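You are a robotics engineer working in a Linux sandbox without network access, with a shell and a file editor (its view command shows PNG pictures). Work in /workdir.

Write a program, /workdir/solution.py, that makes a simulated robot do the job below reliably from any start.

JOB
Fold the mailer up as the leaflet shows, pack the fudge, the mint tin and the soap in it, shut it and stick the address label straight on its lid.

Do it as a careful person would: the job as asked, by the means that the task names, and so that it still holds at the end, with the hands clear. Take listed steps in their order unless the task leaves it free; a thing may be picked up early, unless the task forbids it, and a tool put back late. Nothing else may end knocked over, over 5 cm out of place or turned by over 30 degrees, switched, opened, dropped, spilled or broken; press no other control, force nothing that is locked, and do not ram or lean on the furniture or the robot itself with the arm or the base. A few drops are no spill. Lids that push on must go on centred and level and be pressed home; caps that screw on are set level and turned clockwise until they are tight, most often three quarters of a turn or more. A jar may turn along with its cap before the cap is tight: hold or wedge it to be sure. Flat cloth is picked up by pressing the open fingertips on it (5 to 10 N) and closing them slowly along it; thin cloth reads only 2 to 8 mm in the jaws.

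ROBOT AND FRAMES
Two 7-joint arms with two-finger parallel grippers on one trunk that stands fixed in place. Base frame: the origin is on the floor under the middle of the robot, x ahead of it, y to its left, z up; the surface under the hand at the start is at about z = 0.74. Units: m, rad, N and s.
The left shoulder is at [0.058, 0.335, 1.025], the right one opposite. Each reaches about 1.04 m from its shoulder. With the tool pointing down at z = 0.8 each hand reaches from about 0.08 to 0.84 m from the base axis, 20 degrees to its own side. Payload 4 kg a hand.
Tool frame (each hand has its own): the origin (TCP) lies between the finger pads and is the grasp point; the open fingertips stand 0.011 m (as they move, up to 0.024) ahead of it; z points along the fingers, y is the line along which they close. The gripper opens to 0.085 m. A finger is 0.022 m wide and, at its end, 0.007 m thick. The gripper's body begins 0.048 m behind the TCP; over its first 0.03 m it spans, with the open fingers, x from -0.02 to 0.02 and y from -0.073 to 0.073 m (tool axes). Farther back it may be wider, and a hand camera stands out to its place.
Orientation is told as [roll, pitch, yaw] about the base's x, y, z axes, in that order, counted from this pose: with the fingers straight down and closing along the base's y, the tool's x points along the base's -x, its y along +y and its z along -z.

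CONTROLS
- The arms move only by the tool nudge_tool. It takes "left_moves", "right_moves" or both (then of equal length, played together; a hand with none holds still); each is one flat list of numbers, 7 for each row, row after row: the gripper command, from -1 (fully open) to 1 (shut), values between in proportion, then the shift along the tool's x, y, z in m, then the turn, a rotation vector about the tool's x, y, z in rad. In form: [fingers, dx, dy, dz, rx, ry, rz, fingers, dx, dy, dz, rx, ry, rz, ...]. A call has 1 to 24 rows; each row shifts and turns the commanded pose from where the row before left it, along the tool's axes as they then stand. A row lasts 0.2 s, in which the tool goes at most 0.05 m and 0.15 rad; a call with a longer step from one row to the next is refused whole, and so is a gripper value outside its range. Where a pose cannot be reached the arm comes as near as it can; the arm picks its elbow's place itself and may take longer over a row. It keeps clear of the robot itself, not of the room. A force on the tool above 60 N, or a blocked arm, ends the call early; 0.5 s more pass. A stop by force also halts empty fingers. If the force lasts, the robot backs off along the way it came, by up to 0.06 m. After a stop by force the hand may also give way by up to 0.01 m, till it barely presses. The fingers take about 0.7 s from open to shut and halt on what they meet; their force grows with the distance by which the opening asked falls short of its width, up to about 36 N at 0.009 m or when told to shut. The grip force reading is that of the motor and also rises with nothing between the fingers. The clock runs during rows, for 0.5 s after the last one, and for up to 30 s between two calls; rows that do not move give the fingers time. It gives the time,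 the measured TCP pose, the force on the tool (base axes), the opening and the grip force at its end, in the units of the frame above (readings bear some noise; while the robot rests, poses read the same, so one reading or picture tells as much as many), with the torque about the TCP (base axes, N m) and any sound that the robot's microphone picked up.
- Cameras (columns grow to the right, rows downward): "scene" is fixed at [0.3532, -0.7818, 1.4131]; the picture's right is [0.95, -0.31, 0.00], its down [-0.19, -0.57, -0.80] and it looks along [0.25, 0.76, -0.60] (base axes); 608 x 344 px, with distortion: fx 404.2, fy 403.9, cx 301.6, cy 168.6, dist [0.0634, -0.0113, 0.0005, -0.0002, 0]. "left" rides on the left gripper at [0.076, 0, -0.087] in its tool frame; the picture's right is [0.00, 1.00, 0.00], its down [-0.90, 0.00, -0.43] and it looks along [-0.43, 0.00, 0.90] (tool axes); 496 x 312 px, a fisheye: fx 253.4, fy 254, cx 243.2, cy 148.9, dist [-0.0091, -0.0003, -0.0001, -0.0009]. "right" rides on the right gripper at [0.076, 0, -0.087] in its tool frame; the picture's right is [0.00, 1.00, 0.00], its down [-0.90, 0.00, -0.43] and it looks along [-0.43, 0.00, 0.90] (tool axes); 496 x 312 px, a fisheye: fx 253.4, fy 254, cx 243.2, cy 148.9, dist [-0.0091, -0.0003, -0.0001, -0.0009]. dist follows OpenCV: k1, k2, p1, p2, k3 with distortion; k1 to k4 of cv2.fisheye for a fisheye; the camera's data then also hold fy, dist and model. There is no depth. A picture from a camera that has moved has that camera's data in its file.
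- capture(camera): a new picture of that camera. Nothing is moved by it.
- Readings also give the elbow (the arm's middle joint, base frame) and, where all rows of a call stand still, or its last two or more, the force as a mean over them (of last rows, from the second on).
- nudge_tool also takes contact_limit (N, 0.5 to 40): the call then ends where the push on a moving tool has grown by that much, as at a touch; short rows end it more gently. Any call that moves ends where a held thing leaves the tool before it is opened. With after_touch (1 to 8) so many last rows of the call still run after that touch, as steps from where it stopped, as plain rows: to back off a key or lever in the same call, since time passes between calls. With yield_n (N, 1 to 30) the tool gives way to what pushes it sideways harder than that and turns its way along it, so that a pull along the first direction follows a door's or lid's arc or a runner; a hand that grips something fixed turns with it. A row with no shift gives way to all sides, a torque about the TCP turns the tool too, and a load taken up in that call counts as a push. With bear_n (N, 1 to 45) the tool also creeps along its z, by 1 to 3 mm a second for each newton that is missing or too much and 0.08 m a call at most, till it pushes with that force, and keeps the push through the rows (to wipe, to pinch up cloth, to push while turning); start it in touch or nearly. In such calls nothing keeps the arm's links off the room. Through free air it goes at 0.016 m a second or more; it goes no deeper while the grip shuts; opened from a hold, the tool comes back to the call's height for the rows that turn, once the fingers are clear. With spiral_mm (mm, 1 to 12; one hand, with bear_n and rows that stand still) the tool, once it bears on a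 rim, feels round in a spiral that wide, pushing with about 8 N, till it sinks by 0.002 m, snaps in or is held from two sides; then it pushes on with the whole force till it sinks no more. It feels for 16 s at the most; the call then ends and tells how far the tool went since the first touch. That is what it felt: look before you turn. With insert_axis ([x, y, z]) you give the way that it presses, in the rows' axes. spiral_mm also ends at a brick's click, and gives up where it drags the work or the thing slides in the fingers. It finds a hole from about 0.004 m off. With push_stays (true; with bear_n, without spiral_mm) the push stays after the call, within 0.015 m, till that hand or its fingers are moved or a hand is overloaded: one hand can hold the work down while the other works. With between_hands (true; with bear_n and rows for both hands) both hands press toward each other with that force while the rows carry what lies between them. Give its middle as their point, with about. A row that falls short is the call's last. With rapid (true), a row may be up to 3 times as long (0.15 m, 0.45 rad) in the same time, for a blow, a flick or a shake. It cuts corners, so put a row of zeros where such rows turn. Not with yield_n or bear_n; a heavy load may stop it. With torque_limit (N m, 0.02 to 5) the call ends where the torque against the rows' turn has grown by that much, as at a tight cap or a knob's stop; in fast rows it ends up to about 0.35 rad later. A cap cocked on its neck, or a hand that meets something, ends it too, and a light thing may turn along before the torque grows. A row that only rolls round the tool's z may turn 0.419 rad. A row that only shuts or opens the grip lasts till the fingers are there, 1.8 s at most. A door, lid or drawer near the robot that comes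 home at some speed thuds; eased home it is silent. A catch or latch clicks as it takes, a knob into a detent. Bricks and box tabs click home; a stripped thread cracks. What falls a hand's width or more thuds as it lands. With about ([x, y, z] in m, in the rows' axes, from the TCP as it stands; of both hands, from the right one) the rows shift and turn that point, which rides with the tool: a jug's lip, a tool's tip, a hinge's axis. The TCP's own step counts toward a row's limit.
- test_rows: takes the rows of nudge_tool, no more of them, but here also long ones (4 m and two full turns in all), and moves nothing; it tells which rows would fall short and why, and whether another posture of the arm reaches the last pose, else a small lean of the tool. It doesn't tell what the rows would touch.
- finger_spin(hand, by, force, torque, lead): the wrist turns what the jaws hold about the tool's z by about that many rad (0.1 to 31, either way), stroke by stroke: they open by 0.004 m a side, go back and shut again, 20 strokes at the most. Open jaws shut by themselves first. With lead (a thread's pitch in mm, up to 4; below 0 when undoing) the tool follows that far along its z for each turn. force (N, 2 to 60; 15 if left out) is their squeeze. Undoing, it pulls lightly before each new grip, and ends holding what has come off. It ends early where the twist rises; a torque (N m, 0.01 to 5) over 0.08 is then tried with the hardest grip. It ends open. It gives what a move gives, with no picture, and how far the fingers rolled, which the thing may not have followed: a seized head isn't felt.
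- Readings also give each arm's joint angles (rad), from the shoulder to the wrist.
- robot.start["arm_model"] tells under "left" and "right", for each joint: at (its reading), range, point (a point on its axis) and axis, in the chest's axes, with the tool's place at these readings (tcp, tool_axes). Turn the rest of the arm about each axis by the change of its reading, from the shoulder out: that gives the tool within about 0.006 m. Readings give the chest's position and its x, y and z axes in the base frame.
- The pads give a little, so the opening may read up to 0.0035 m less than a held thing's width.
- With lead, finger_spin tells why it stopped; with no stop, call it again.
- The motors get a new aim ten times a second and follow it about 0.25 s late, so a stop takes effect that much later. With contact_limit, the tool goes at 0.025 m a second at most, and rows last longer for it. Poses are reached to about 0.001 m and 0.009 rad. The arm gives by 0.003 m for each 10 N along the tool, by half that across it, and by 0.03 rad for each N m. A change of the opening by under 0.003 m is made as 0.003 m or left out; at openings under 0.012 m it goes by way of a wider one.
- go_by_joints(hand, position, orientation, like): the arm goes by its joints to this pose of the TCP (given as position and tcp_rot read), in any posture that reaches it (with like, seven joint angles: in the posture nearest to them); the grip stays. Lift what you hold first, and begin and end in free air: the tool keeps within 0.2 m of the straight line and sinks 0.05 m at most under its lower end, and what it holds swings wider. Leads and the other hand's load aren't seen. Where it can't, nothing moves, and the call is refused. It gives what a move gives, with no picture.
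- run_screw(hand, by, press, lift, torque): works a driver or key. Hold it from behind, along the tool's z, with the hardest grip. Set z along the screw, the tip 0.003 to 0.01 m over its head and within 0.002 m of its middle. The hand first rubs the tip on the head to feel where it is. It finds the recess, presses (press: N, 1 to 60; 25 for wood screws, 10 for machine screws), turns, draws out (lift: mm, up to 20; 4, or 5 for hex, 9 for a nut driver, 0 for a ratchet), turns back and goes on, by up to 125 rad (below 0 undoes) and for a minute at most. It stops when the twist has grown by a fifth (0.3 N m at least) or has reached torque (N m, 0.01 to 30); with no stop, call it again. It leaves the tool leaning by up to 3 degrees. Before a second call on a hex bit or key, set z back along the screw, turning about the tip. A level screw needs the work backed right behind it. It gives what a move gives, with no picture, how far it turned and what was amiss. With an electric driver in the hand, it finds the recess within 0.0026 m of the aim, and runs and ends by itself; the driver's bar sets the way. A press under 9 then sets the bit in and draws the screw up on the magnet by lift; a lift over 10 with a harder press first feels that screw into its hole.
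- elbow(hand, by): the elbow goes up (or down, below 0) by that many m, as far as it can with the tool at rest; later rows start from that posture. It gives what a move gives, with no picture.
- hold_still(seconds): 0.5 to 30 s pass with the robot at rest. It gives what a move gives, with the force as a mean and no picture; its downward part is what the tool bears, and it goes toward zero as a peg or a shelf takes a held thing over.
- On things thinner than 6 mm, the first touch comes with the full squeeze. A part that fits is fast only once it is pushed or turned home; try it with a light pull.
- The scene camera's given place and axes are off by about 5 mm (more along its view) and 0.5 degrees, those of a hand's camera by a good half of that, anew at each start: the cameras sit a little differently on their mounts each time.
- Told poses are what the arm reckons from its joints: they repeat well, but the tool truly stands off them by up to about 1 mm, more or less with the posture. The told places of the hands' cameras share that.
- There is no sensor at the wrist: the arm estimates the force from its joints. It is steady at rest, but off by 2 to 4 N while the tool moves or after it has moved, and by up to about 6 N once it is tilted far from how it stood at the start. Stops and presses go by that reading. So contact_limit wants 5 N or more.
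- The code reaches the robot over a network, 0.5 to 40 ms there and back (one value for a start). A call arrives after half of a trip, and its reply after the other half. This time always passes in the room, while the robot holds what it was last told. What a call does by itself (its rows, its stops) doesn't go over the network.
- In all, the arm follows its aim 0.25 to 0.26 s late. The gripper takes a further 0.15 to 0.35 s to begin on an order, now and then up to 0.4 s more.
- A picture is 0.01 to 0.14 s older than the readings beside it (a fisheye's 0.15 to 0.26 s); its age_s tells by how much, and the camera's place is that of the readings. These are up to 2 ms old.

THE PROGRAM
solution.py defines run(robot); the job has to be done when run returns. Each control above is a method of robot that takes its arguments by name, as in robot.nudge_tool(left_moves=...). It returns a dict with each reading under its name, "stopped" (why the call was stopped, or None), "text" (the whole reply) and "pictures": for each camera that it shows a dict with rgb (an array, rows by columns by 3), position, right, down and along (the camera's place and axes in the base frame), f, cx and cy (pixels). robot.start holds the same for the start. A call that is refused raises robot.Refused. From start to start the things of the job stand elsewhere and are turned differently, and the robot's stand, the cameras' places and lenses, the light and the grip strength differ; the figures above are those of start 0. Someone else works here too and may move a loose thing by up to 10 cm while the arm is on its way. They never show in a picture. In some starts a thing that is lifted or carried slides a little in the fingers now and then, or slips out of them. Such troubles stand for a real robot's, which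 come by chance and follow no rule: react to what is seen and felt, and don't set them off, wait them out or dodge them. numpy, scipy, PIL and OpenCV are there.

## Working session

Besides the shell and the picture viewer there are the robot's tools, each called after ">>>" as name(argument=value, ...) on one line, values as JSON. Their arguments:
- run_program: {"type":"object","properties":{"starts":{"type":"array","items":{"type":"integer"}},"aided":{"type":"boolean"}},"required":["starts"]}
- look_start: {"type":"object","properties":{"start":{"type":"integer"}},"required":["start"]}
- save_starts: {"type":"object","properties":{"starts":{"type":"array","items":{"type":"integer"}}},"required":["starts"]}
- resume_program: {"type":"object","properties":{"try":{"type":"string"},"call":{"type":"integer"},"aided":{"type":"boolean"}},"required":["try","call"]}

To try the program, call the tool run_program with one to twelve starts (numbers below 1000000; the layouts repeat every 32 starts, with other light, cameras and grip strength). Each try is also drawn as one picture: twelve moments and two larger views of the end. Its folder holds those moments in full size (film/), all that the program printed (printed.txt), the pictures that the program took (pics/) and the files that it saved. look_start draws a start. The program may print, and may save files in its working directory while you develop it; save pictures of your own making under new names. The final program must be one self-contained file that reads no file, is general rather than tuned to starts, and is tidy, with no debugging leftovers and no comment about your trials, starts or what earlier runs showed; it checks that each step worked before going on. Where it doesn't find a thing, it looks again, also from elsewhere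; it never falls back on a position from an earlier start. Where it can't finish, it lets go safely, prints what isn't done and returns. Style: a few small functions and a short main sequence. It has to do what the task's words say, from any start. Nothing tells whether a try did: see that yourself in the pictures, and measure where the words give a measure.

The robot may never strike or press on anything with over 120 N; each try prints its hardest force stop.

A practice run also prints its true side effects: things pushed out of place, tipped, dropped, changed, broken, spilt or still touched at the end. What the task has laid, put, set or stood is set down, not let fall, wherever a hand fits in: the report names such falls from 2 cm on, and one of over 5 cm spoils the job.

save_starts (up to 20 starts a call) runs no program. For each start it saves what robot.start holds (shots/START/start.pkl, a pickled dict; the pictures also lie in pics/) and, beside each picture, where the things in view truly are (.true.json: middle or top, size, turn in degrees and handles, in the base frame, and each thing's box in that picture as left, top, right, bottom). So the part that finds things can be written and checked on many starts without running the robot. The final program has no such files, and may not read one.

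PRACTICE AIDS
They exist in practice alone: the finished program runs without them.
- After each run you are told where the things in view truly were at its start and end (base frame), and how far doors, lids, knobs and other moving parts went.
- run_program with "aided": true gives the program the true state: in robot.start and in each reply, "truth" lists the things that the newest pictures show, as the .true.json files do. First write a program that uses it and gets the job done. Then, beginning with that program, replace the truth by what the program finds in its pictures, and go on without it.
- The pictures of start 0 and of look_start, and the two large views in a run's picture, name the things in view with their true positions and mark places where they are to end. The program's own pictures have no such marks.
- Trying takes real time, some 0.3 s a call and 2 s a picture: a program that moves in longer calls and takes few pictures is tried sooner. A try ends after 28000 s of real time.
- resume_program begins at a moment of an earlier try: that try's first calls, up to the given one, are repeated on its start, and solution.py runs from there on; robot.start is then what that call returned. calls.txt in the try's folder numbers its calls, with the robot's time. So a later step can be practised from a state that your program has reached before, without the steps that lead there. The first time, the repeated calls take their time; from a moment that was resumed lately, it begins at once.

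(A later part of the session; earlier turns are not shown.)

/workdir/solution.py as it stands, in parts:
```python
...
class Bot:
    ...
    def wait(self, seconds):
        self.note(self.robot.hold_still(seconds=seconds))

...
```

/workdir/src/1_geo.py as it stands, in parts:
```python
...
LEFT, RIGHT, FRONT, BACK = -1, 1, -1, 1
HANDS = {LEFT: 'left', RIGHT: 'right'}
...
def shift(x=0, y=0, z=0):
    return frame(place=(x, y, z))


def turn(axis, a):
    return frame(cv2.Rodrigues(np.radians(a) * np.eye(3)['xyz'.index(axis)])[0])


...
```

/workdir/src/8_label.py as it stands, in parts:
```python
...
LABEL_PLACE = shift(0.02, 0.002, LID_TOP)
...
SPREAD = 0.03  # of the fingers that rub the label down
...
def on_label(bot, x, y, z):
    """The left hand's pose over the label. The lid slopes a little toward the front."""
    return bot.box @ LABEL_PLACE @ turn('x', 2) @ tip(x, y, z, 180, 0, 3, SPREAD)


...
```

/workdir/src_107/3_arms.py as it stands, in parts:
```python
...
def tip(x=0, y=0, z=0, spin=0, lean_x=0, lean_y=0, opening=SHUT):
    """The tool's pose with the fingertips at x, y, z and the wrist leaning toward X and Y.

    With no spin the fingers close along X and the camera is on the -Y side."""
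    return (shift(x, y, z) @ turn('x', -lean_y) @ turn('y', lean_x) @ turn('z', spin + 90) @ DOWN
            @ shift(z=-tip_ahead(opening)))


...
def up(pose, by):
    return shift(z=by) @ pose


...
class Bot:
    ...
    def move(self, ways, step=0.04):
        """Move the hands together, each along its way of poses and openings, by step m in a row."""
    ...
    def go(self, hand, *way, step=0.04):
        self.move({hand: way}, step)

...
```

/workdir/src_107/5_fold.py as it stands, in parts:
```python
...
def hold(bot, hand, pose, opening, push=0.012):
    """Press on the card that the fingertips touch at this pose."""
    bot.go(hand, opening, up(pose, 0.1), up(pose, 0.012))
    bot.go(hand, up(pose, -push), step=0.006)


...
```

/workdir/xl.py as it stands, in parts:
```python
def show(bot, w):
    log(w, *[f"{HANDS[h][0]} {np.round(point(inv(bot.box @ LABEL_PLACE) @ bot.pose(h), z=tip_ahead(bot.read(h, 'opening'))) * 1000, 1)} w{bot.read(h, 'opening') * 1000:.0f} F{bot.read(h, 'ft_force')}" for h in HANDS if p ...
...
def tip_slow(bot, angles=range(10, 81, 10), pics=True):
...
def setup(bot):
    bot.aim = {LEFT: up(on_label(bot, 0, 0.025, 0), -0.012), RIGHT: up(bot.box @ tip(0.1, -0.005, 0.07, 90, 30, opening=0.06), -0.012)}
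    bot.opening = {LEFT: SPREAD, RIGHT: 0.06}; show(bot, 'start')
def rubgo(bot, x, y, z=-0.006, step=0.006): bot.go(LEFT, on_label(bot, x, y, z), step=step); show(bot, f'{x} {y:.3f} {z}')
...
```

>>> resume_program(try="108_start410", call=566, aided=true)

```text
start 410: the program ran to its end; ended at 1067 s after 50 calls; force stops 0; side effects: none; picture: runs/113_start410/film.png
truly, at the start (base frame, m): mailer middle [0.606, -0.095, 0.741], turned 7.0 degrees; fudge middle [0.677, 0.324, 0.748], turned 30.0 degrees; mailer inside top [0.605, -0.091, 0.743], turned 7.0 degrees; mint tin middle [0.521, 0.367, 0.748], turned -12.0 degrees; soap middle [0.447, 0.269, 0.748], turned -15.0 degrees; address label middle [0.592, -0.445, 0.816], turned -63.0 degrees; mailer tuck flap middle [0.572, 0.176, 0.741], turned to -0.0 degrees (shut 90.0, open 0.0); mailer left wall top middle [0.436, -0.116, 0.741], turned to 0.0 degrees (shut 90.0, open 0.0); mailer left outer wall middle [0.474, -0.112, 0.741], turned to -0.0 degrees (shut 90.0, open 0.0); mailer left inner wall middle [0.399, -0.121, 0.741], turned to 0.0 degrees (shut 90.0, open 0.0); mailer left lid wing middle [0.471, 0.075, 0.741], turned to 0.0 degrees (shut 90.0, open 0.0); mailer left back ear middle [0.474, -0.019, 0.741], turned to 0.0 degrees (shut 90.0, open 0.0); mailer left front ear middle [0.497, -0.202, 0.741], turned to -0.0 degrees (shut 90.0, open 0.0); mailer lid middle [0.583, 0.089, 0.741], turned to -0.0 degrees (shut 90.0, open 0.0); mailer back wall middle [0.594, -0.002, 0.741], turned to -0.0 degrees (shut 90.0, open 0.0); mailer front wall middle [0.617, -0.188, 0.741], turned to 0.0 degrees (shut 90.0, open 0.0)
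truly, at the end (base frame, m): address label middle [0.675, -0.001, 0.74], turned -91.0 degrees
truly, parts that move: mailer tuck flap turns from 90 (shut) to 0 (open) degrees: -0 at the start, -0 to 88.5 on the way, 88.5 at the end; mailer left wall top turns from 90 (shut) to 0 (open) degrees: 0 at the start, 0 to 89.9 on the way, 89.6 at the end; mailer left outer wall turns from 90 (shut) to 0 (open) degrees: -0 at the start, -0 to 90.4 on the way, 89.6 at the end; mailer left inner wall turns from 90 (shut) to 0 (open) degrees: 0 at the start, 0 to 89.8 on the way, 89.8 at the end; mailer left lid wing turns from 90 (shut) to 0 (open) degrees: 0 at the start, 0 to 89.2 on the way, 89.2 at the end; mailer left back ear turns from 90 (shut) to 0 (open) degrees: 0 at the start, 0 to 0 on the way, 0 at the end; mailer left front ear turns from 90 (shut) to 0 (open) degrees: -0 at the start, -0 to -0 on the way, -0 at the end; mailer lid turns from 90 (shut) to 0 (open) degrees: -0 at the start, -0 to 91.5 on the way, 91.1 at the end
```

```bash
cd /workdir && ./l3
```

```text
start l [ 0.6 25.4 -0.3] w31 F[-3.1, 2.4, 15.0] [([0.536, 0.0, 0.81], -91.0, 2)] [([0.536, 0.022, 0.808], 91.5)]
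0 0.025 -0.006 l [ 0.2 25.4 -0. ] w30 F[-1.1, 1.7, 7.5] [([0.536, 0.0, 0.81], -91.0, 2)] [([0.536, 0.022, 0.808], 91.5)]
0 -0.040 -0.006 l [ -1.  -35.8  -2.5] w30 F[4.4, 0.2, 6.5] [([0.536, 0.0, 0.81], -91.0, 2)] [([0.536, 0.022, 0.808], 91.2)]
0 0.000 -0.006 l [ 0.7 -3.5 -0.9] w30 F[-6.3, 0.6, 9.7] [([0.536, 0.0, 0.81], -91.0, 2)] [([0.536, 0.022, 0.808], 91.5)]
0 0.000 0.02 l [-1.2 -1.2 19.6] w30 F[1.4, 0.3, -1.8] [([0.536, 0.0, 0.81], -91.0, 2)] [([0.536, 0.022, 0.808], 91.5)]
0 0.025 0.02 l [-0.9 24.6 20.4] w30 F[0.5, -1.6, -1.7] [([0.536, 0.0, 0.81], -91.0, 2)] [([0.536, 0.022, 0.808], 91.5)]
0 0.025 -0.006 l [-0.4 25.  -0. ] w30 F[-2.2, 1.0, 8.6] [([0.536, 0.0, 0.81], -91.0, 2)] [([0.536, 0.022, 0.808], 91.5)]
-0.015 0.032 -0.006 l [-10.1  30.3   0.2] w31 F[-2.7, -4.3, 8.6] [([0.537, 0.0, 0.811], -91.0, 2)] [([0.537, 0.022, 0.809], 91.5)]
0.015 0.032 -0.006 l [10.5 34.7  0.2] w31 F[0.8, 5.1, 8.0] [([0.537, 0.0, 0.811], -91.0, 1, [0.81, 0.812])] [([0.537, 0.022, 0.809], 91.5)]
-0.015 0.020 -0.006 l [-12.4  22.7  -0.2] w31 F[2.1, -3.8, 7.2] [([0.536, 0.0, 0.81], -91.0, 2)] [([0.536, 0.022, 0.808], 91.2)]
0.015 0.020 -0.006 l [10.4 22.5 -0.3] w31 F[-0.7, 6.0, 8.8] [([0.536, 0.0, 0.81], -91.0, 2)] [([0.536, 0.022, 0.808], 91.2)]
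-0.015 0.008 -0.006 l [-11.9   9.9  -0.8] w31 F[2.1, -4.3, 7.1] [([0.536, 0.0, 0.81], -91.0, 2)] [([0.536, 0.022, 0.808], 91.2)]
0.015 0.008 -0.006 l [10.4 10.4 -0.5] w31 F[1.8, 5.7, 7.8] [([0.536, 0.0, 0.81], -91.0, 2)] [([0.536, 0.022, 0.808], 91.5)]
-0.015 -0.004 -0.006 l [-11.9  -1.7  -1.3] w31 F[2.4, -4.2, 6.8] [([0.536, 0.0, 0.81], -91.0, 2)] [([0.536, 0.022, 0.808], 91.2)]
0.015 -0.004 -0.006 l [10.1 -1.3 -1.3] w32 F[0.3, 5.9, 9.2] [([0.536, 0.0, 0.81], -91.0, 2)] [([0.536, 0.022, 0.808], 91.2)]
-0.015 -0.016 -0.006 l [-11.9 -13.8  -1.8] w31 F[2.7, -4.6, 5.8] [([0.536, 0.0, 0.81], -91.0, 2)] [([0.536, 0.022, 0.808], 91.2)]
0.015 -0.016 -0.006 l [  9.6 -13.4  -1.9] w32 F[-0.4, 5.8, 8.5] [([0.536, 0.0, 0.81], -91.0, 2)] [([0.536, 0.022, 0.808], 91.3)]
-0.015 -0.028 -0.006 l [-11.6 -26.   -2.3] w31 F[1.5, -4.7, 7.3] [([0.536, 0.0, 0.81], -91.0, 2)] [([0.536, 0.022, 0.808], 91.2)]
0.015 -0.028 -0.006 l [ 10.2 -25.5  -2.2] w32 F[0.8, 6.5, 9.8] [([0.536, 0.0, 0.81], -91.0, 2)] [([0.536, 0.022, 0.808], 91.4)]
-0.015 -0.040 -0.006 l [-11.1 -37.4  -2.8] w31 F[2.4, -4.4, 6.8] [([0.536, 0.0, 0.81], -91.0, 2)] [([0.536, 0.023, 0.808], 91.2)]
0.015 -0.040 -0.006 l [ 11.2 -37.5  -2.7] w32 F[-0.8, 6.7, 9.0] [([0.536, 0.0, 0.81], -91.0, 2)] [([0.536, 0.023, 0.808], 91.3)]
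-0.015 0.032 -0.01 l [-6.9 28.9  0.9] w32 F[-8.4, -3.1, 15.7] [([0.541, 0.0, 0.813], -91.0, 1)] [([0.54, 0.023, 0.811], 91.5)]
0.015 0.032 -0.01 l [13.6 36.   0.3] w32 F[0.2, 2.8, 11.4] [([0.539, -0.001, 0.811], -91.0, 1)] [([0.537, 0.023, 0.809], 91.5)]
-0.015 0.020 -0.01 l [-9.3 23.9 -0.6] w32 F[3.9, -7.0, 10.0] [([0.535, 0.002, 0.81], -91.0, 2)] [([0.536, 0.023, 0.808], 91.2)]
20 [('address label', [0.566, 0.0, 0.826], 18), ('mailer lid', [0.566, 0.02, 0.825])]
35 [('address label', [0.667, -0.001, 0.759], 40, [0.726, 0.791]), ('mailer lid', [0.589, 0.02, 0.83])]
50 [('address label', [0.675, -0.001, 0.74], 0, [0.74, 0.74]), ('mailer lid', [0.613, 0.02, 0.83])]
let go l [-220.2   -3.    68.9] w50 F[0.7, 1.2, 1.9] r [180.1  -2.1  68.6] w50 F[-1.4, 0.2, -1.3] [([0.675, -0.001, 0.74], -91.0, 0, [0.74, 0.74])] [([0.537, 0.021, 0.808
real 144.8
```

```bash
cd /workdir; grep ">>" runs/11[13]_start410/log.txt | cut -c1-120; sed -n '/^def STEPS/,/^RESUME/p' runs/101_start313/solution.py | grep -v RESUME; grep -v "^==" runs/101_start313/log.txt | cut -c1-170 | head -5;  grep -v "^==" runs/103_start313/log.txt | cut -c1-170| head -8; cat > x1.py <<'E'
def STEPS():
    def rub(bot):
        setup(bot); rubgo(bot, 0, 0.025); bot.wait(8)
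    return [rub, tilt]
def withdraw(bot): pass
E
./mk2 resume=108_start410:579 xl.py x1.py
```

```text
runs/111_start410/log.txt:   >> 581 rub:1310 stopped in row 4 (left hand): the held thing left the tool; the commanded p
runs/111_start410/log.txt:   >> 606 let_go:739 stopped in row 2 (right hand): the held thing left the tool; the commande
runs/113_start410/log.txt:   >> 581 rub:1313 stopped in row 4 (left hand): the held thing left the tool; the commanded p
runs/113_start410/log.txt:   >> 599 rub:1318 stopped in row 4 (left hand): the held thing left the tool; the commanded p
runs/113_start410/log.txt:   >> 602 rub:1318 stopped in row 4 (left hand): the held thing left the tool; the commanded p
runs/113_start410/log.txt:   >> 604 rub:1318 stopped in row 5 (left hand): the held thing left the tool; the commanded p
runs/113_start410/log.txt:   >> 608 tilt:1308 stopped in row 2 (right hand): the held thing left the tool; the commanded
runs/113_start410/log.txt:   >> 619 tip_slow:1302 stopped in row 3 (left hand): the held thing left the tool; the comman
def STEPS():
    def one(bot):
        P = lambda x, y, z, lx=20: bot.box @ LABEL_PLACE @ tip(x, y, z, 0, lx, opening=0.04) @ shift(y=0.02)
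        bot.go(RIGHT, 0.04, P(0, 0, 0.1), P(0, 0, 0.01))
        bot.go(RIGHT, P(0, 0, -0.004), step=0.003); bot.wait(1); show(bot, f'press')
        bot.go(RIGHT, P(0, 0, 0.1))
        tip_slow(bot, [20, 35, 50], False)
    return [one]
def withdraw(bot): pass

press r [-19.5   0.1   6.4] w40 F[-1.1, 0.2, 7.5] [([0.532, 0.005, 0.81], -91.0, 2, [0.808, 0.812])] [([0.535, 0.024, 0.808], 91.5)]
20 [('address label', [0.563, 0.006, 0.827], 17, [0.812, 0.842]), ('mailer lid', [0.565, 0.025, 0.825], None, None)]
35 [('address label', [0.668, 0.003, 0.756], 37, [0.726, 0.786]), ('mailer lid', [0.588, 0.025, 0.83], None, None)]
50 [('address label', [0.674, 0.003, 0.74], 0, [0.74, 0.74]), ('mailer lid', [0.612, 0.024, 0.829], None, None)]
   >> 575 tip_slow:1261 stopped in row 3 (left hand): the held thing left the tool; the commanded pose is now the measured one
press r [-24.4 -39.7   5.1] w40 F[-1.8, -0.9, 7.4] [([0.532, 0.005, 0.81], -91.0, 2, [0.808, 0.812])] [([0.535, 0.024, 0.808], 91.5)]
press r [-24.8 -19.8   5.6] w40 F[-0.3, -3.4, 8.0] [([0.552, 0.005, 0.811], -91.0, 2, [0.808, 0.813])] [([0.535, 0.024, 0.808], 91.5)]
press r [-24.4   0.5   6.2] w40 F[-0.8, -3.7, 9.4] [([0.552, 0.005, 0.811], -91.0, 2, [0.808, 0.813])] [([0.535, 0.024, 0.808], 91.5)]
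press r [-24.5  20.8   6.7] w40 F[-1.1, -3.1, 10.1] [([0.552, 0.005, 0.811], -91.0, 2, [0.808, 0.813])] [([0.535, 0.024, 0.808], 91.5)]
press r [-24.5  39.9   7.1] w40 F[-2.2, -1.8, 10.2] [([0.552, 0.005, 0.811], -91.0, 2, [0.808, 0.813])] [([0.535, 0.024, 0.808], 91.5)]
20 [('address label', [0.582, 0.006, 0.822], 17, [0.807, 0.837]), ('mailer lid', [0.565, 0.025, 0.825], None, None)]
35 [('address label', [0.662, 0.004, 0.764], 45, [0.729, 0.8]), ('mailer lid', [0.588, 0.025, 0.83], None, None)]
   >> 587 tip_slow:1261 stopped in row 3 (left hand): the held thing left the tool; the commanded pose is now the measured one
1383 lines
```

>>> resume_program(try="108_start410", call=566, aided=true)

```text
start 410: the program ran to its end; ended at 1024 s after 20 calls; force stops 0; side effects: none; picture: runs/114_start410/film.png
truly, at the start (base frame, m): mailer middle [0.606, -0.095, 0.741], turned 7.0 degrees; fudge middle [0.677, 0.324, 0.748], turned 30.0 degrees; mailer inside top [0.605, -0.091, 0.743], turned 7.0 degrees; mint tin middle [0.521, 0.367, 0.748], turned -12.0 degrees; soap middle [0.447, 0.269, 0.748], turned -15.0 degrees; address label middle [0.592, -0.445, 0.816], turned -63.0 degrees; mailer tuck flap middle [0.572, 0.176, 0.741], turned to -0.0 degrees (shut 90.0, open 0.0); mailer left wall top middle [0.436, -0.116, 0.741], turned to 0.0 degrees (shut 90.0, open 0.0); mailer left outer wall middle [0.474, -0.112, 0.741], turned to -0.0 degrees (shut 90.0, open 0.0); mailer left inner wall middle [0.399, -0.121, 0.741], turned to 0.0 degrees (shut 90.0, open 0.0); mailer left lid wing middle [0.471, 0.075, 0.741], turned to 0.0 degrees (shut 90.0, open 0.0); mailer left back ear middle [0.474, -0.019, 0.741], turned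 to 0.0 degrees (shut 90.0, open 0.0); mailer left front ear middle [0.497, -0.202, 0.741], turned to -0.0 degrees (shut 90.0, open 0.0); mailer lid middle [0.583, 0.089, 0.741], turned to -0.0 degrees (shut 90.0, open 0.0); mailer back wall middle [0.594, -0.002, 0.741], turned to -0.0 degrees (shut 90.0, open 0.0); mailer front wall middle [0.617, -0.188, 0.741], turned to 0.0 degrees (shut 90.0, open 0.0)
truly, at the end (base frame, m): address label middle [0.537, -0.002, 0.81], turned -91.0 degrees; mailer left wall top middle [0.538, 0.116, 0.811], turned to 89.8 degrees (shut 90.0, open 0.0); mailer right wall top middle [0.535, -0.074, 0.81], turned to 90.8 degrees (shut 90.0, open 0.0); mailer left outer wall middle [0.538, 0.12, 0.776], turned to 89.6 degrees (shut 90.0, open 0.0); mailer right outer wall middle [0.535, -0.077, 0.776], turned to 89.6 degrees (shut 90.0, open 0.0); mailer left lid wing middle [0.539, 0.108, 0.783], turned to 89.2 degrees (shut 90.0, open 0.0); mailer left inner wall middle [0.538, 0.113, 0.777], turned to 89.6 degrees (shut 90.0, open 0.0); mailer right inner wall middle [0.535, -0.07, 0.776], turned to 88.6 degrees (shut 90.0, open 0.0); mailer right lid wing middle [0.536, -0.064, 0.783], turned to 93.3 degrees (shut 90.0, open 0.0); mailer lid middle [0.537, 0.021, 0.808], turned to 91.4 degrees (shut 90.0, open 0.0); mailer tuck flap middle [0.48, 0.022, 0.775], turned to 88.2 degrees (shut 90.0, open 0.0); mailer front wall middle [0.477, 0.022, 0.776], turned to 89.4 degrees (shut 90.0, open 0.0); mailer back wall middle [0.595, 0.02, 0.776], turned to 90.7 degrees (shut 90.0, open 0.0); label feeder middle [0.622, -0.43, 0.777], turned -63.0 degrees
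truly, parts that move: mailer tuck flap turns from 90 (shut) to 0 (open) degrees: -0 at the start, -0 to 88.2 on the way, 88.2 at the end; mailer left wall top turns from 90 (shut) to 0 (open) degrees: 0 at the start, 0 to 89.9 on the way, 89.8 at the end; mailer left outer wall turns from 90 (shut) to 0 (open) degrees: -0 at the start, -0 to 90.4 on the way, 89.6 at the end; mailer left inner wall turns from 90 (shut) to 0 (open) degrees: 0 at the start, 0 to 89.6 on the way, 89.6 at the end; mailer left lid wing turns from 90 (shut) to 0 (open) degrees: 0 at the start, 0 to 89.2 on the way, 89.2 at the end; mailer left back ear turns from 90 (shut) to 0 (open) degrees: 0 at the start, 0 to 0 on the way, 0 at the end; mailer left front ear turns from 90 (shut) to 0 (open) degrees: -0 at the start, -0 to -0 on the way, -0 at the end; mailer lid turns from 90 (shut) to 0 (open) degrees: -0 at the start, -0 to 91.5 on the way, 91.4 at the end
```

```bash
cd /workdir && ./l3
```

```text
start l [ 0.6 25.4 -0.3] w31 F[-3.1, 2.4, 15.0] [([0.536, 0.0, 0.81], -91.0, 2)] [([0.536, 0.022, 0.808], 91.5)]
0 0.025 -0.006 l [ 0.2 25.4 -0. ] w30 F[-1.1, 1.7, 7.5] [([0.536, 0.0, 0.81], -91.0, 2)] [([0.536, 0.022, 0.808], 91.5)]
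20 [('address label', [0.567, -0.002, 0.827], 17), ('mailer lid', [0.566, 0.021, 0.825])]
35 [('address label', [0.591, -0.003, 0.831], 33), ('mailer lid', [0.59, 0.02, 0.83])]
50 [('address label', [0.614, -0.003, 0.83], 48), ('mailer lid', [0.613, 0.02, 0.829])]
let go l [-219.7   -2.    69.4] w50 F[0.7, 0.7, 1.0] r [179.8  -3.   69.3] w50 F[-1.1, 0.9, -0.7] [([0.537, -0.002, 0.81], -91.0, 2)] [([0.537, 0.021, 0.808], 91.4)]
real 54.54
```

```bash
cd /workdir; cat > x1.py <<'E'
def STEPS():
    def one(bot):
        P = lambda x, y, z, lx=20: bot.box @ LABEL_PLACE @ tip(x, y, z, 0, lx, opening=0.04) @ shift(y=0.02)
        bot.go(RIGHT, 0.04, P(0, 0, 0.1), P(0, 0, 0.01))
        bot.go(RIGHT, P(0, 0, -0.004), step=0.003); bot.wait(8); show(bot, f'press')
        bot.go(RIGHT, P(0, 0, 0.1))
        tip_slow(bot, [20, 35], False)
    return [one]
def withdraw(bot): pass
E
./mk2 resume=084_start313:562 xl.py x1.py
```

```text
1387 lines
```

>>> resume_program(try="084_start313", call=562, aided=true)

```text
start 313: the program ran to its end; ended at 1036 s after 16 calls; force stops 0; side effects: none; picture: runs/115_start313/film.png
truly, at the start (base frame, m): mailer middle [0.53, 0.167, 0.741], turned -140.0 degrees; fudge middle [0.514, 0.49, 0.748], turned -5.0 degrees; mailer inside top [0.532, 0.164, 0.743], turned -140.0 degrees; mint tin middle [0.672, 0.433, 0.748], turned -62.0 degrees; soap middle [0.423, 0.365, 0.748], turned -6.0 degrees; address label middle [0.577, -0.295, 0.816], turned -80.0 degrees; mailer right inner wall middle [0.37, 0.033, 0.741], turned to 0.0 degrees (shut 90.0, open 0.0); mailer right wall top middle [0.399, 0.057, 0.741], turned to -0.0 degrees (shut 90.0, open 0.0); mailer right outer wall middle [0.428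, 0.081, 0.741], turned to -0.0 degrees (shut 90.0, open 0.0); mailer right back ear middle [0.496, 0.018, 0.741], turned to 0.0 degrees (shut 90.0, open 0.0); mailer right front ear middle [0.377, 0.159, 0.741], turned to -0.0 degrees (shut 90.0, open 0.0); mailer right lid wing middle [0.563, -0.048, 0.741], turned to 0.0 degrees (shut 90.0, open 0.0); mailer back wall middle [0.59, 0.095, 0.741], turned to -0.0 degrees (shut 90.0, open 0.0); mailer left front ear middle [0.563, 0.315, 0.741], turned to -0.0 degrees (shut 90.0, open 0.0); mailer front wall middle [0.469, 0.238, 0.741], turned to 0.0 degrees (shut 90.0, open 0.0); mailer lid middle [0.649, 0.025, 0.741], turned to -0.0 degrees (shut 90.0, open 0.0)
truly, at the end (base frame, m): address label middle [0.672, 0.003, 0.74], turned -91.0 degrees; mailer left wall top middle [0.537, 0.121, 0.811], turned to 85.4 degrees (shut 90.0, open 0.0); mailer right wall top middle [0.534, -0.07, 0.81], turned to 90.5 degrees (shut 90.0, open 0.0); mailer left outer wall middle [0.537, 0.124, 0.776], turned to 89.6 degrees (shut 90.0, open 0.0); mailer right outer wall middle [0.534, -0.073, 0.776], turned to 89.6 degrees (shut 90.0, open 0.0); mailer left lid wing middle [0.539, 0.113, 0.783], turned to 89.2 degrees (shut 90.0, open 0.0); mailer left inner wall middle [0.537, 0.117, 0.777], turned to 94.0 degrees (shut 90.0, open 0.0); mailer right inner wall middle [0.534, -0.066, 0.776], turned to 88.9 degrees (shut 90.0, open 0.0); mailer right lid wing middle [0.535, -0.061, 0.783], turned to 91.9 degrees (shut 90.0, open 0.0); label feeder middle [0.61, -0.289, 0.777], turned -80.0 degrees; mailer lid middle [0.536, 0.026, 0.808], turned to 91.4 degrees (shut 90.0, open 0.0); mailer tuck flap middle [0.479, 0.027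, 0.775], turned to 88.2 degrees (shut 90.0, open 0.0); mailer front wall middle [0.476, 0.027, 0.776], turned to 89.4 degrees (shut 90.0, open 0.0)
truly, parts that move: mailer right inner wall turns from 90 (shut) to 0 (open) degrees: 0 at the start, 0 to 154.6 on the way, 88.9 at the end; mailer right wall top turns from 90 (shut) to 0 (open) degrees: -0 at the start, -0 to 94 on the way, 90.5 at the end; mailer right outer wall turns from 90 (shut) to 0 (open) degrees: -0 at the start, -0 to 90.5 on the way, 89.6 at the end; mailer right back ear turns from 90 (shut) to 0 (open) degrees: 0 at the start, -5.5 to 151.4 on the way, 89.5 at the end; mailer right front ear turns from 90 (shut) to 0 (open) degrees: -0 at the start, -6.2 to 157.8 on the way, 89.7 at the end; mailer right lid wing turns from 90 (shut) to 0 (open) degrees: 0 at the start, 0 to 156.6 on the way, 91.9 at the end; mailer back wall turns from 90 (shut) to 0 (open) degrees: -0 at the start, -0 to 143.7 on the way, 90.8 at the end; mailer left front ear turns from 90 (shut) to 0 (open) degrees: -0 at the start, -18.3 to 157.1 on the way, 89.7 at the end
```

```bash
cd /workdir && ./l3; cat > x1.py <<'E'
def STEPS():
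    return [setup, tilt]
def withdraw(bot): pass
E
./mk2 resume=108_start410:579 xl.py x1.py; sed -n '/^def press_label/,/^def label_mailer/p' final_085.py
```

```text
press r [-19.5   0.2   6.4] w40 F[-0.9, 0.3, 7.5] [([0.532, 0.005, 0.81], -91.0, 2)] [([0.535, 0.024, 0.808], 91.5)]
20 [('mailer', [0.542, 0.026, 0.762], 20, [0.74, 0.783]), ('address label', [0.562, 0.006, 0.827], 17)]
35 [('mailer', [0.55, 0.026, 0.775], 35, [0.741, 0.81]), ('address label', [0.673, 0.003, 0.741], 2, [0.739, 0.743])]
let go l [-219.2   -1.4   67.4] w50 F[-1.1, -0.7, 1.9] r [180.   -2.6  68.4] w50 F[1.8, -1.2, 0.4] [([0.672, 0.003, 0.74], -91.0, 0, [0.74, 0.74])] []
real 43.28
1381 lines
def press_label(bot, y):
    pose = bot.box @ LABEL_PLACE @ tip(0, y, 0, 180, 0, 5, 0.04)
    bot.go(LEFT, 0.04, up(bot.aim[LEFT], 0.03), up(pose, 0.02), up(pose, 0.005))
    bot.go(LEFT, up(pose, -0.012), step=0.004)


def stick_label(bot):
    """The label is pressed on before the fingers let go of it, since its glue holds on to them."""
    try:
        label, roll = reach_label(bot)
        peel_label(bot, label, roll)
        bot.look(hands=[LEFT])
        aim = lay_label(bot, roll)
    except Slipped:
        bot.taken = {}
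        bot.go(RIGHT, up(bot.aim[RIGHT], 0.05))
        return False
    press_label(bot, 0.02)
    bot.taken = {}
    bot.go(RIGHT, 0.012, bot.aim[RIGHT] @ shift(y=0.006))
    bot.go(RIGHT, aim @ by_tab(roll, -0.03, 0.025, 50) @ shift(y=0.006), step=0.005)
    bot.go(RIGHT, aim @ by_tab(roll, -0.05, 0.08), bot.perch(RIGHT))
    for y in (-0.01, -0.038, 0.038):
        press_label(bot, y)
    bot.go(LEFT, up(bot.aim[LEFT], 0.05), OPEN, bot.box @ LABEL_PLACE @ LABEL_VIEW)
    if not near(label_offset(bot, LEFT, bot.box @ LABEL_PLACE), 0.012, 5):
        raise Failed('the label is not stuck on straight')
    return True


def label_mailer(bot):
```

>>> resume_program(try="108_start410", call=566, aided=true)

```text
start 410: the program ran to its end; ended at 1014 s after 18 calls; force stops 0; side effects: none; picture: runs/116_start410/film.png
truly, at the start (base frame, m): mailer middle [0.606, -0.095, 0.741], turned 7.0 degrees; fudge middle [0.677, 0.324, 0.748], turned 30.0 degrees; mailer inside top [0.605, -0.091, 0.743], turned 7.0 degrees; mint tin middle [0.521, 0.367, 0.748], turned -12.0 degrees; soap middle [0.447, 0.269, 0.748], turned -15.0 degrees; address label middle [0.592, -0.445, 0.816], turned -63.0 degrees; mailer tuck flap middle [0.572, 0.176, 0.741], turned to -0.0 degrees (shut 90.0, open 0.0); mailer left wall top middle [0.436, -0.116, 0.741], turned to 0.0 degrees (shut 90.0, open 0.0); mailer left outer wall middle [0.474, -0.112, 0.741], turned to -0.0 degrees (shut 90.0, open 0.0); mailer left inner wall middle [0.399, -0.121, 0.741], turned to 0.0 degrees (shut 90.0, open 0.0); mailer left lid wing middle [0.471, 0.075, 0.741], turned to 0.0 degrees (shut 90.0, open 0.0); mailer left back ear middle [0.474, -0.019, 0.741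], turned to 0.0 degrees (shut 90.0, open 0.0); mailer left front ear middle [0.497, -0.202, 0.741], turned to -0.0 degrees (shut 90.0, open 0.0); mailer lid middle [0.583, 0.089, 0.741], turned to -0.0 degrees (shut 90.0, open 0.0); mailer back wall middle [0.594, -0.002, 0.741], turned to -0.0 degrees (shut 90.0, open 0.0); mailer front wall middle [0.617, -0.188, 0.741], turned to 0.0 degrees (shut 90.0, open 0.0)
truly, at the end (base frame, m): address label middle [0.536, -0.002, 0.81], turned -91.0 degrees; mailer left wall top middle [0.537, 0.116, 0.811], turned to 89.8 degrees (shut 90.0, open 0.0); mailer right wall top middle [0.534, -0.074, 0.81], turned to 90.8 degrees (shut 90.0, open 0.0); mailer left outer wall middle [0.537, 0.12, 0.776], turned to 89.6 degrees (shut 90.0, open 0.0); mailer right outer wall middle [0.534, -0.077, 0.776], turned to 89.6 degrees (shut 90.0, open 0.0); mailer left lid wing middle [0.539, 0.108, 0.783], turned to 89.2 degrees (shut 90.0, open 0.0); mailer left inner wall middle [0.537, 0.112, 0.777], turned to 89.6 degrees (shut 90.0, open 0.0); mailer right inner wall middle [0.535, -0.07, 0.776], turned to 88.6 degrees (shut 90.0, open 0.0); mailer right lid wing middle [0.536, -0.064, 0.783], turned to 93.3 degrees (shut 90.0, open 0.0); mailer lid middle [0.536, 0.021, 0.808], turned to 91.3 degrees (shut 90.0, open 0.0); mailer tuck flap middle [0.48, 0.022, 0.775], turned to 88.4 degrees (shut 90.0, open 0.0); mailer front wall middle [0.477, 0.022, 0.776], turned to 89.4 degrees (shut 90.0, open 0.0); label feeder middle [0.622, -0.43, 0.777], turned -63.0 degrees
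truly, parts that move: mailer tuck flap turns from 90 (shut) to 0 (open) degrees: -0 at the start, -0 to 88.4 on the way, 88.4 at the end; mailer left wall top turns from 90 (shut) to 0 (open) degrees: 0 at the start, 0 to 89.9 on the way, 89.8 at the end; mailer left outer wall turns from 90 (shut) to 0 (open) degrees: -0 at the start, -0 to 90.4 on the way, 89.6 at the end; mailer left inner wall turns from 90 (shut) to 0 (open) degrees: 0 at the start, 0 to 89.6 on the way, 89.6 at the end; mailer left lid wing turns from 90 (shut) to 0 (open) degrees: 0 at the start, 0 to 89.2 on the way, 89.2 at the end; mailer left back ear turns from 90 (shut) to 0 (open) degrees: 0 at the start, 0 to 0 on the way, 0 at the end; mailer left front ear turns from 90 (shut) to 0 (open) degrees: -0 at the start, -0 to -0 on the way, -0 at the end; mailer lid turns from 90 (shut) to 0 (open) degrees: -0 at the start, -0 to 91.5 on the way, 91.3 at the end
```

```bash
cd /workdir && ./l3
```

```text
start l [ 0.6 25.4 -0.3] w31 F[-3.1, 2.4, 15.0] [([0.536, 0.0, 0.81], -91.0, 2)] [([0.536, 0.022, 0.808], 91.5)]
20 [('address label', [0.566, -0.002, 0.826], 17), ('mailer lid', [0.566, 0.021, 0.825])]
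35 [('address label', [0.59, -0.003, 0.832], 32), ('mailer lid', [0.589, 0.02, 0.831])]
50 [('address label', [0.615, -0.003, 0.83], 48), ('mailer lid', [0.613, 0.02, 0.829])]
let go l [-220.1   -2.7   68.6] w50 F[0.5, 0.3, 1.2] r [180.   -2.1  68.6] w50 F[-2.9, 0.3, -2.9] [([0.536, -0.002, 0.81], -91.0, 2)] [([0.536, 0.021, 0.808], 91.3)]
real 36.15
```

```bash
cd /workdir; cat >> xl.py <<'E'
def P1(bot, x, y, z): return bot.box @ LABEL_PLACE @ turn('x', 2) @ tip(x, y, z, 0, 20, opening=0.04) @ shift(y=0.02)
def press1(bot, x, y, d, t=1):
    bot.go(RIGHT, 0.04, P1(bot, x, y, 0.06), P1(bot, x, y, 0.01)); bot.go(RIGHT, P1(bot, x, y, -d), step=0.003); bot.wait(t); show(bot, f'press1 {x} {y}'); bot.go(RIGHT, P1(bot, x, y, 0.06), step=0.01)
def press2(bot, x, y, d, t=1):
    hold(bot, LEFT, on_label(bot, x, y, 0), SPREAD, d); bot.wait(t); show(bot, f'press2 {x} {y}'); bot.go(LEFT, on_label(bot, x, y, 0.03), step=0.01)
E
cat > ex <<'E'
#!/bin/sh
# ex TRY:STATE 'code'
cd /workdir; cat > x1.py <<F
def STEPS():
    def one(bot):
        $2
        tip_slow(bot, [20, 38], False)
    return [one]
def withdraw(bot): bot.move({h: [shift(y=-h * 0.25) @ up(bot.aim[h], 0.1) @ turn('y', 0)] for h in HANDS})
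F
./mk2 resume=$1 xl.py x1.py
E
chmod +x ex; ./ex 084_start313:562 'press2(bot, 0, 0.025, 0.012, 2)'
```

```text
1389 lines
```

>>> resume_program(try="084_start313", call=562, aided=true)

```text
start 313: the program ran to its end; ended at 1039 s after 18 calls; force stops 0; side effects: none; picture: runs/117_start313/film.png
truly, at the start (base frame, m): mailer middle [0.53, 0.167, 0.741], turned -140.0 degrees; fudge middle [0.514, 0.49, 0.748], turned -5.0 degrees; mailer inside top [0.532, 0.164, 0.743], turned -140.0 degrees; mint tin middle [0.672, 0.433, 0.748], turned -62.0 degrees; soap middle [0.423, 0.365, 0.748], turned -6.0 degrees; address label middle [0.577, -0.295, 0.816], turned -80.0 degrees; mailer right inner wall middle [0.37, 0.033, 0.741], turned to 0.0 degrees (shut 90.0, open 0.0); mailer right wall top middle [0.399, 0.057, 0.741], turned to -0.0 degrees (shut 90.0, open 0.0); mailer right outer wall middle [0.428, 0.081, 0.741], turned to -0.0 degrees (shut 90.0, open 0.0); mailer right back ear middle [0.496, 0.018, 0.741], turned to 0.0 degrees (shut 90.0, open 0.0); mailer right front ear middle [0.377, 0.159, 0.741], turned to -0.0 degrees (shut 90.0, open 0.0); mailer right lid wing middle [0.563, -0.048, 0.741], turned to 0.0 degrees (shut 90.0, open 0.0); mailer back wall middle [0.59, 0.095, 0.741], turned to -0.0 degrees (shut 90.0, open 0.0); mailer left front ear middle [0.563, 0.315, 0.741], turned to -0.0 degrees (shut 90.0, open 0.0); mailer front wall middle [0.469, 0.238, 0.741], turned to 0.0 degrees (shut 90.0, open 0.0); mailer lid middle [0.649, 0.025, 0.741], turned to -0.0 degrees (shut 90.0, open 0.0)
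truly, at the end (base frame, m): address label middle [0.68, 0.002, 0.74], turned -91.0 degrees; label feeder middle [0.61, -0.289, 0.777], turned -80.0 degrees; mailer left wall top middle [0.536, 0.12, 0.811], turned to 85.4 degrees (shut 90.0, open 0.0); mailer right wall top middle [0.534, -0.07, 0.81], turned to 90.6 degrees (shut 90.0, open 0.0); mailer left outer wall middle [0.536, 0.124, 0.776], turned to 89.6 degrees (shut 90.0, open 0.0); mailer right outer wall middle [0.534, -0.073, 0.776], turned to 89.6 degrees (shut 90.0, open 0.0); mailer left inner wall middle [0.536, 0.116, 0.777], turned to 94.0 degrees (shut 90.0, open 0.0); mailer left lid wing middle [0.538, 0.112, 0.783], turned to 89.2 degrees (shut 90.0, open 0.0); mailer right inner wall middle [0.534, -0.066, 0.776], turned to 88.8 degrees (shut 90.0, open 0.0); mailer right lid wing middle [0.535, -0.061, 0.783], turned to 91.9 degrees (shut 90.0, open 0.0)
truly, parts that move: mailer right inner wall turns from 90 (shut) to 0 (open) degrees: 0 at the start, 0 to 88.8 on the way, 88.8 at the end; mailer right wall top turns from 90 (shut) to 0 (open) degrees: -0 at the start, -0 to 90.6 on the way, 90.6 at the end; mailer right outer wall turns from 90 (shut) to 0 (open) degrees: -0 at the start, -0 to 90.4 on the way, 89.6 at the end; mailer right back ear turns from 90 (shut) to 0 (open) degrees: 0 at the start, 0 to 0 on the way, 0 at the end; mailer right front ear turns from 90 (shut) to 0 (open) degrees: -0 at the start, -0 to -0 on the way, -0 at the end; mailer right lid wing turns from 90 (shut) to 0 (open) degrees: 0 at the start, 0 to 91.9 on the way, 91.9 at the end; mailer back wall turns from 90 (shut) to 0 (open) degrees: -0 at the start, -0 to -0 on the way, -0 at the end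; mailer left front ear turns from 90 (shut) to 0 (open) degrees: -0 at the start, -0 to -0 on the way, -0 at the end
```

```bash
cd /workdir && ./l3 140; ./ex 084_start313:562 'press1(bot, 0, 0.03, 0.004, 2)'
```

```text
press2 0 0.025 l [ 1.3 26.6 -0.2] w27 F[-3.4, 1.1, 17.6] [([0.533, 0.004, 0.81], -91.0, 2)] [([0.536, 0.024, 0.809], 91.5)]
20 [('address label', [0.563, 0.005, 0.828], 17), ('mailer lid', [0.565, 0.025, 0.825])]
38 [('address label', [0.68, 0.002, 0.74], 0, [0.74, 0.741]), ('mailer lid', [0.593, 0.024, 0.83])]
let go l [-220.    -1.6   69.1] w50 F[0.5, -1.8, 2.6] r [179.9  -3.   69.2] w50 F[2.5, 0.9, -0.5] [([0.68, 0.002, 0.74], -91.0, 0, [0.74, 0.
real 35.65
1389 lines
```

>>> resume_program(try="084_start313", call=562, aided=true)

```text
start 313: the program ran to its end; ended at 1031 s after 17 calls; force stops 0; side effects: none; picture: runs/118_start313/film.png
truly, at the start (base frame, m): mailer middle [0.53, 0.167, 0.741], turned -140.0 degrees; fudge middle [0.514, 0.49, 0.748], turned -5.0 degrees; mailer inside top [0.532, 0.164, 0.743], turned -140.0 degrees; mint tin middle [0.672, 0.433, 0.748], turned -62.0 degrees; soap middle [0.423, 0.365, 0.748], turned -6.0 degrees; address label middle [0.577, -0.295, 0.816], turned -80.0 degrees; mailer right inner wall middle [0.37, 0.033, 0.741], turned to 0.0 degrees (shut 90.0, open 0.0); mailer right wall top middle [0.399, 0.057, 0.741], turned to -0.0 degrees (shut 90.0, open 0.0); mailer right outer wall middle [0.428, 0.081, 0.741], turned to -0.0 degrees (shut 90.0, open 0.0); mailer right back ear middle [0.496, 0.018, 0.741], turned to 0.0 degrees (shut 90.0, open 0.0); mailer right front ear middle [0.377, 0.159, 0.741], turned to -0.0 degrees (shut 90.0, open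 0.0); mailer right lid wing middle [0.563, -0.048, 0.741], turned to 0.0 degrees (shut 90.0, open 0.0); mailer back wall middle [0.59, 0.095, 0.741], turned to -0.0 degrees (shut 90.0, open 0.0); mailer left front ear middle [0.563, 0.315, 0.741], turned to -0.0 degrees (shut 90.0, open 0.0); mailer front wall middle [0.469, 0.238, 0.741], turned to 0.0 degrees (shut 90.0, open 0.0); mailer lid middle [0.649, 0.025, 0.741], turned to -0.0 degrees (shut 90.0, open 0.0)
truly, at the end (base frame, m): address label middle [0.682, 0.004, 0.74], turned -91.0 degrees; label feeder middle [0.61, -0.289, 0.777], turned -80.0 degrees; mailer right wall top middle [0.534, -0.07, 0.81], turned to 90.6 degrees (shut 90.0, open 0.0); mailer left wall top middle [0.538, 0.12, 0.811], turned to 85.4 degrees (shut 90.0, open 0.0); mailer right outer wall middle [0.534, -0.074, 0.776], turned to 89.6 degrees (shut 90.0, open 0.0); mailer left outer wall middle [0.538, 0.123, 0.776], turned to 89.6 degrees (shut 90.0, open 0.0); mailer right inner wall middle [0.534, -0.067, 0.776], turned to 88.8 degrees (shut 90.0, open 0.0); mailer left inner wall middle [0.538, 0.116, 0.777], turned to 94.0 degrees (shut 90.0, open 0.0); mailer left lid wing middle [0.539, 0.112, 0.783], turned to 89.2 degrees (shut 90.0, open 0.0); mailer right lid wing middle [0.536, -0.061, 0.783], turned to 91.9 degrees (shut 90.0, open 0.0)
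truly, parts that move: mailer right inner wall turns from 90 (shut) to 0 (open) degrees: 0 at the start, 0 to 88.8 on the way, 88.8 at the end; mailer right wall top turns from 90 (shut) to 0 (open) degrees: -0 at the start, -0 to 90.6 on the way, 90.6 at the end; mailer right outer wall turns from 90 (shut) to 0 (open) degrees: -0 at the start, -0 to 90.4 on the way, 89.6 at the end; mailer right back ear turns from 90 (shut) to 0 (open) degrees: 0 at the start, 0 to 0 on the way, 0 at the end; mailer right front ear turns from 90 (shut) to 0 (open) degrees: -0 at the start, -0 to -0 on the way, -0 at the end; mailer right lid wing turns from 90 (shut) to 0 (open) degrees: 0 at the start, 0 to 91.9 on the way, 91.9 at the end; mailer back wall turns from 90 (shut) to 0 (open) degrees: -0 at the start, -0 to -0 on the way, -0 at the end; mailer left front ear turns from 90 (shut) to 0 (open) degrees: -0 at the start, -0 to -0 on the way, -0 at the end
```

```bash
cd /workdir && ./l3 140; ./ex 084_start313:562 'press1(bot, 0, 0, 0.010, 2)'
```

```text
press1 0 0.03 r [-18.9  30.5   7.5] w40 F[-2.2, -2.3, 8.5] [([0.532, 0.005, 0.81], -91.0, 2)] [([0.536, 0.024, 0.809], 91.5)]
20 [('address label', [0.564, 0.006, 0.827], 18), ('mailer lid', [0.566, 0.025, 0.825])]
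38 [('address label', [0.681, 0.004, 0.747], 20, [0.73, 0.764]), ('mailer lid', [0.594, 0.024, 0.83])]
let go l [-219.7   -1.8   69. ] w50 F[0.8, -1.2, -0.7] r [179.6  -2.   68.8] w50 F[0.3, 0.9, 0.5] [([0.682, 0.004, 0.74], -91.0, 0, [0.74, 0
real 30.3
1389 lines
```

>>> resume_program(try="084_start313", call=562, aided=true)

```text
start 313: the program ran to its end; ended at 1033 s after 17 calls; force stops 0; side effects: none; picture: runs/119_start313/film.png
truly, at the start (base frame, m): mailer middle [0.53, 0.167, 0.741], turned -140.0 degrees; fudge middle [0.514, 0.49, 0.748], turned -5.0 degrees; mailer inside top [0.532, 0.164, 0.743], turned -140.0 degrees; mint tin middle [0.672, 0.433, 0.748], turned -62.0 degrees; soap middle [0.423, 0.365, 0.748], turned -6.0 degrees; address label middle [0.577, -0.295, 0.816], turned -80.0 degrees; mailer right inner wall middle [0.37, 0.033, 0.741], turned to 0.0 degrees (shut 90.0, open 0.0); mailer right wall top middle [0.399, 0.057, 0.741], turned to -0.0 degrees (shut 90.0, open 0.0); mailer right outer wall middle [0.428, 0.081, 0.741], turned to -0.0 degrees (shut 90.0, open 0.0); mailer right back ear middle [0.496, 0.018, 0.741], turned to 0.0 degrees (shut 90.0, open 0.0); mailer right front ear middle [0.377, 0.159, 0.741], turned to -0.0 degrees (shut 90.0, open 0.0); mailer right lid wing middle [0.563, -0.048, 0.741], turned to 0.0 degrees (shut 90.0, open 0.0); mailer back wall middle [0.59, 0.095, 0.741], turned to -0.0 degrees (shut 90.0, open 0.0); mailer left front ear middle [0.563, 0.315, 0.741], turned to -0.0 degrees (shut 90.0, open 0.0); mailer front wall middle [0.469, 0.238, 0.741], turned to 0.0 degrees (shut 90.0, open 0.0); mailer lid middle [0.649, 0.025, 0.741], turned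 to -0.0 degrees (shut 90.0, open 0.0)
truly, at the end (base frame, m): address label middle [0.678, 0.004, 0.74], turned -91.0 degrees; label feeder middle [0.61, -0.289, 0.777], turned -80.0 degrees; mailer left wall top middle [0.539, 0.12, 0.811], turned to 85.3 degrees (shut 90.0, open 0.0); mailer right wall top middle [0.535, -0.07, 0.81], turned to 90.6 degrees (shut 90.0, open 0.0); mailer left outer wall middle [0.539, 0.124, 0.776], turned to 89.6 degrees (shut 90.0, open 0.0); mailer right outer wall middle [0.535, -0.073, 0.776], turned to 89.6 degrees (shut 90.0, open 0.0); mailer left inner wall middle [0.539, 0.116, 0.777], turned to 94.1 degrees (shut 90.0, open 0.0); mailer right inner wall middle [0.535, -0.066, 0.776], turned to 88.8 degrees (shut 90.0, open 0.0); mailer left lid wing middle [0.54, 0.112, 0.783], turned to 89.2 degrees (shut 90.0, open 0.0)
truly, parts that move: mailer right inner wall turns from 90 (shut) to 0 (open) degrees: 0 at the start, 0 to 88.8 on the way, 88.8 at the end; mailer right wall top turns from 90 (shut) to 0 (open) degrees: -0 at the start, -0 to 90.6 on the way, 90.6 at the end; mailer right outer wall turns from 90 (shut) to 0 (open) degrees: -0 at the start, -0 to 90.4 on the way, 89.6 at the end; mailer right back ear turns from 90 (shut) to 0 (open) degrees: 0 at the start, 0 to 0 on the way, 0 at the end; mailer right front ear turns from 90 (shut) to 0 (open) degrees: -0 at the start, -0 to -0 on the way, -0 at the end; mailer right lid wing turns from 90 (shut) to 0 (open) degrees: 0 at the start, 0 to 91.9 on the way, 91.9 at the end; mailer back wall turns from 90 (shut) to 0 (open) degrees: -0 at the start, -0 to 90.8 on the way, 90.8 at the end; mailer left front ear turns from 90 (shut) to 0 (open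) degrees: -0 at the start, -0 to -0 on the way, -0 at the end
```

```bash
cd /workdir && ./l3 140
```

```text
press1 0 0 r [-17.1   1.9  -1.4] w42 F[1.0, -2.4, 6.3] [([0.533, 0.011, 0.81], -91.0, 2)] [([0.537, 0.031, 0.808], 91.5)]
20 [('address label', [0.564, 0.007, 0.827], 17), ('mailer lid', [0.566, 0.025, 0.825])]
38 [('address label', [0.678, 0.004, 0.74], 0, [0.74, 0.741]), ('mailer lid', [0.593, 0.024, 0.83])]
let go l [-219.2   -2.7   67.5] w50 F[0.9, 0.4, 1.1] r [179.8  -1.9  68. ] w50 F[1.8, -1.3, 1.7] [([0.678, 0.004, 0.74], -91.0, 0, [0.74, 0.
real 35.74
```

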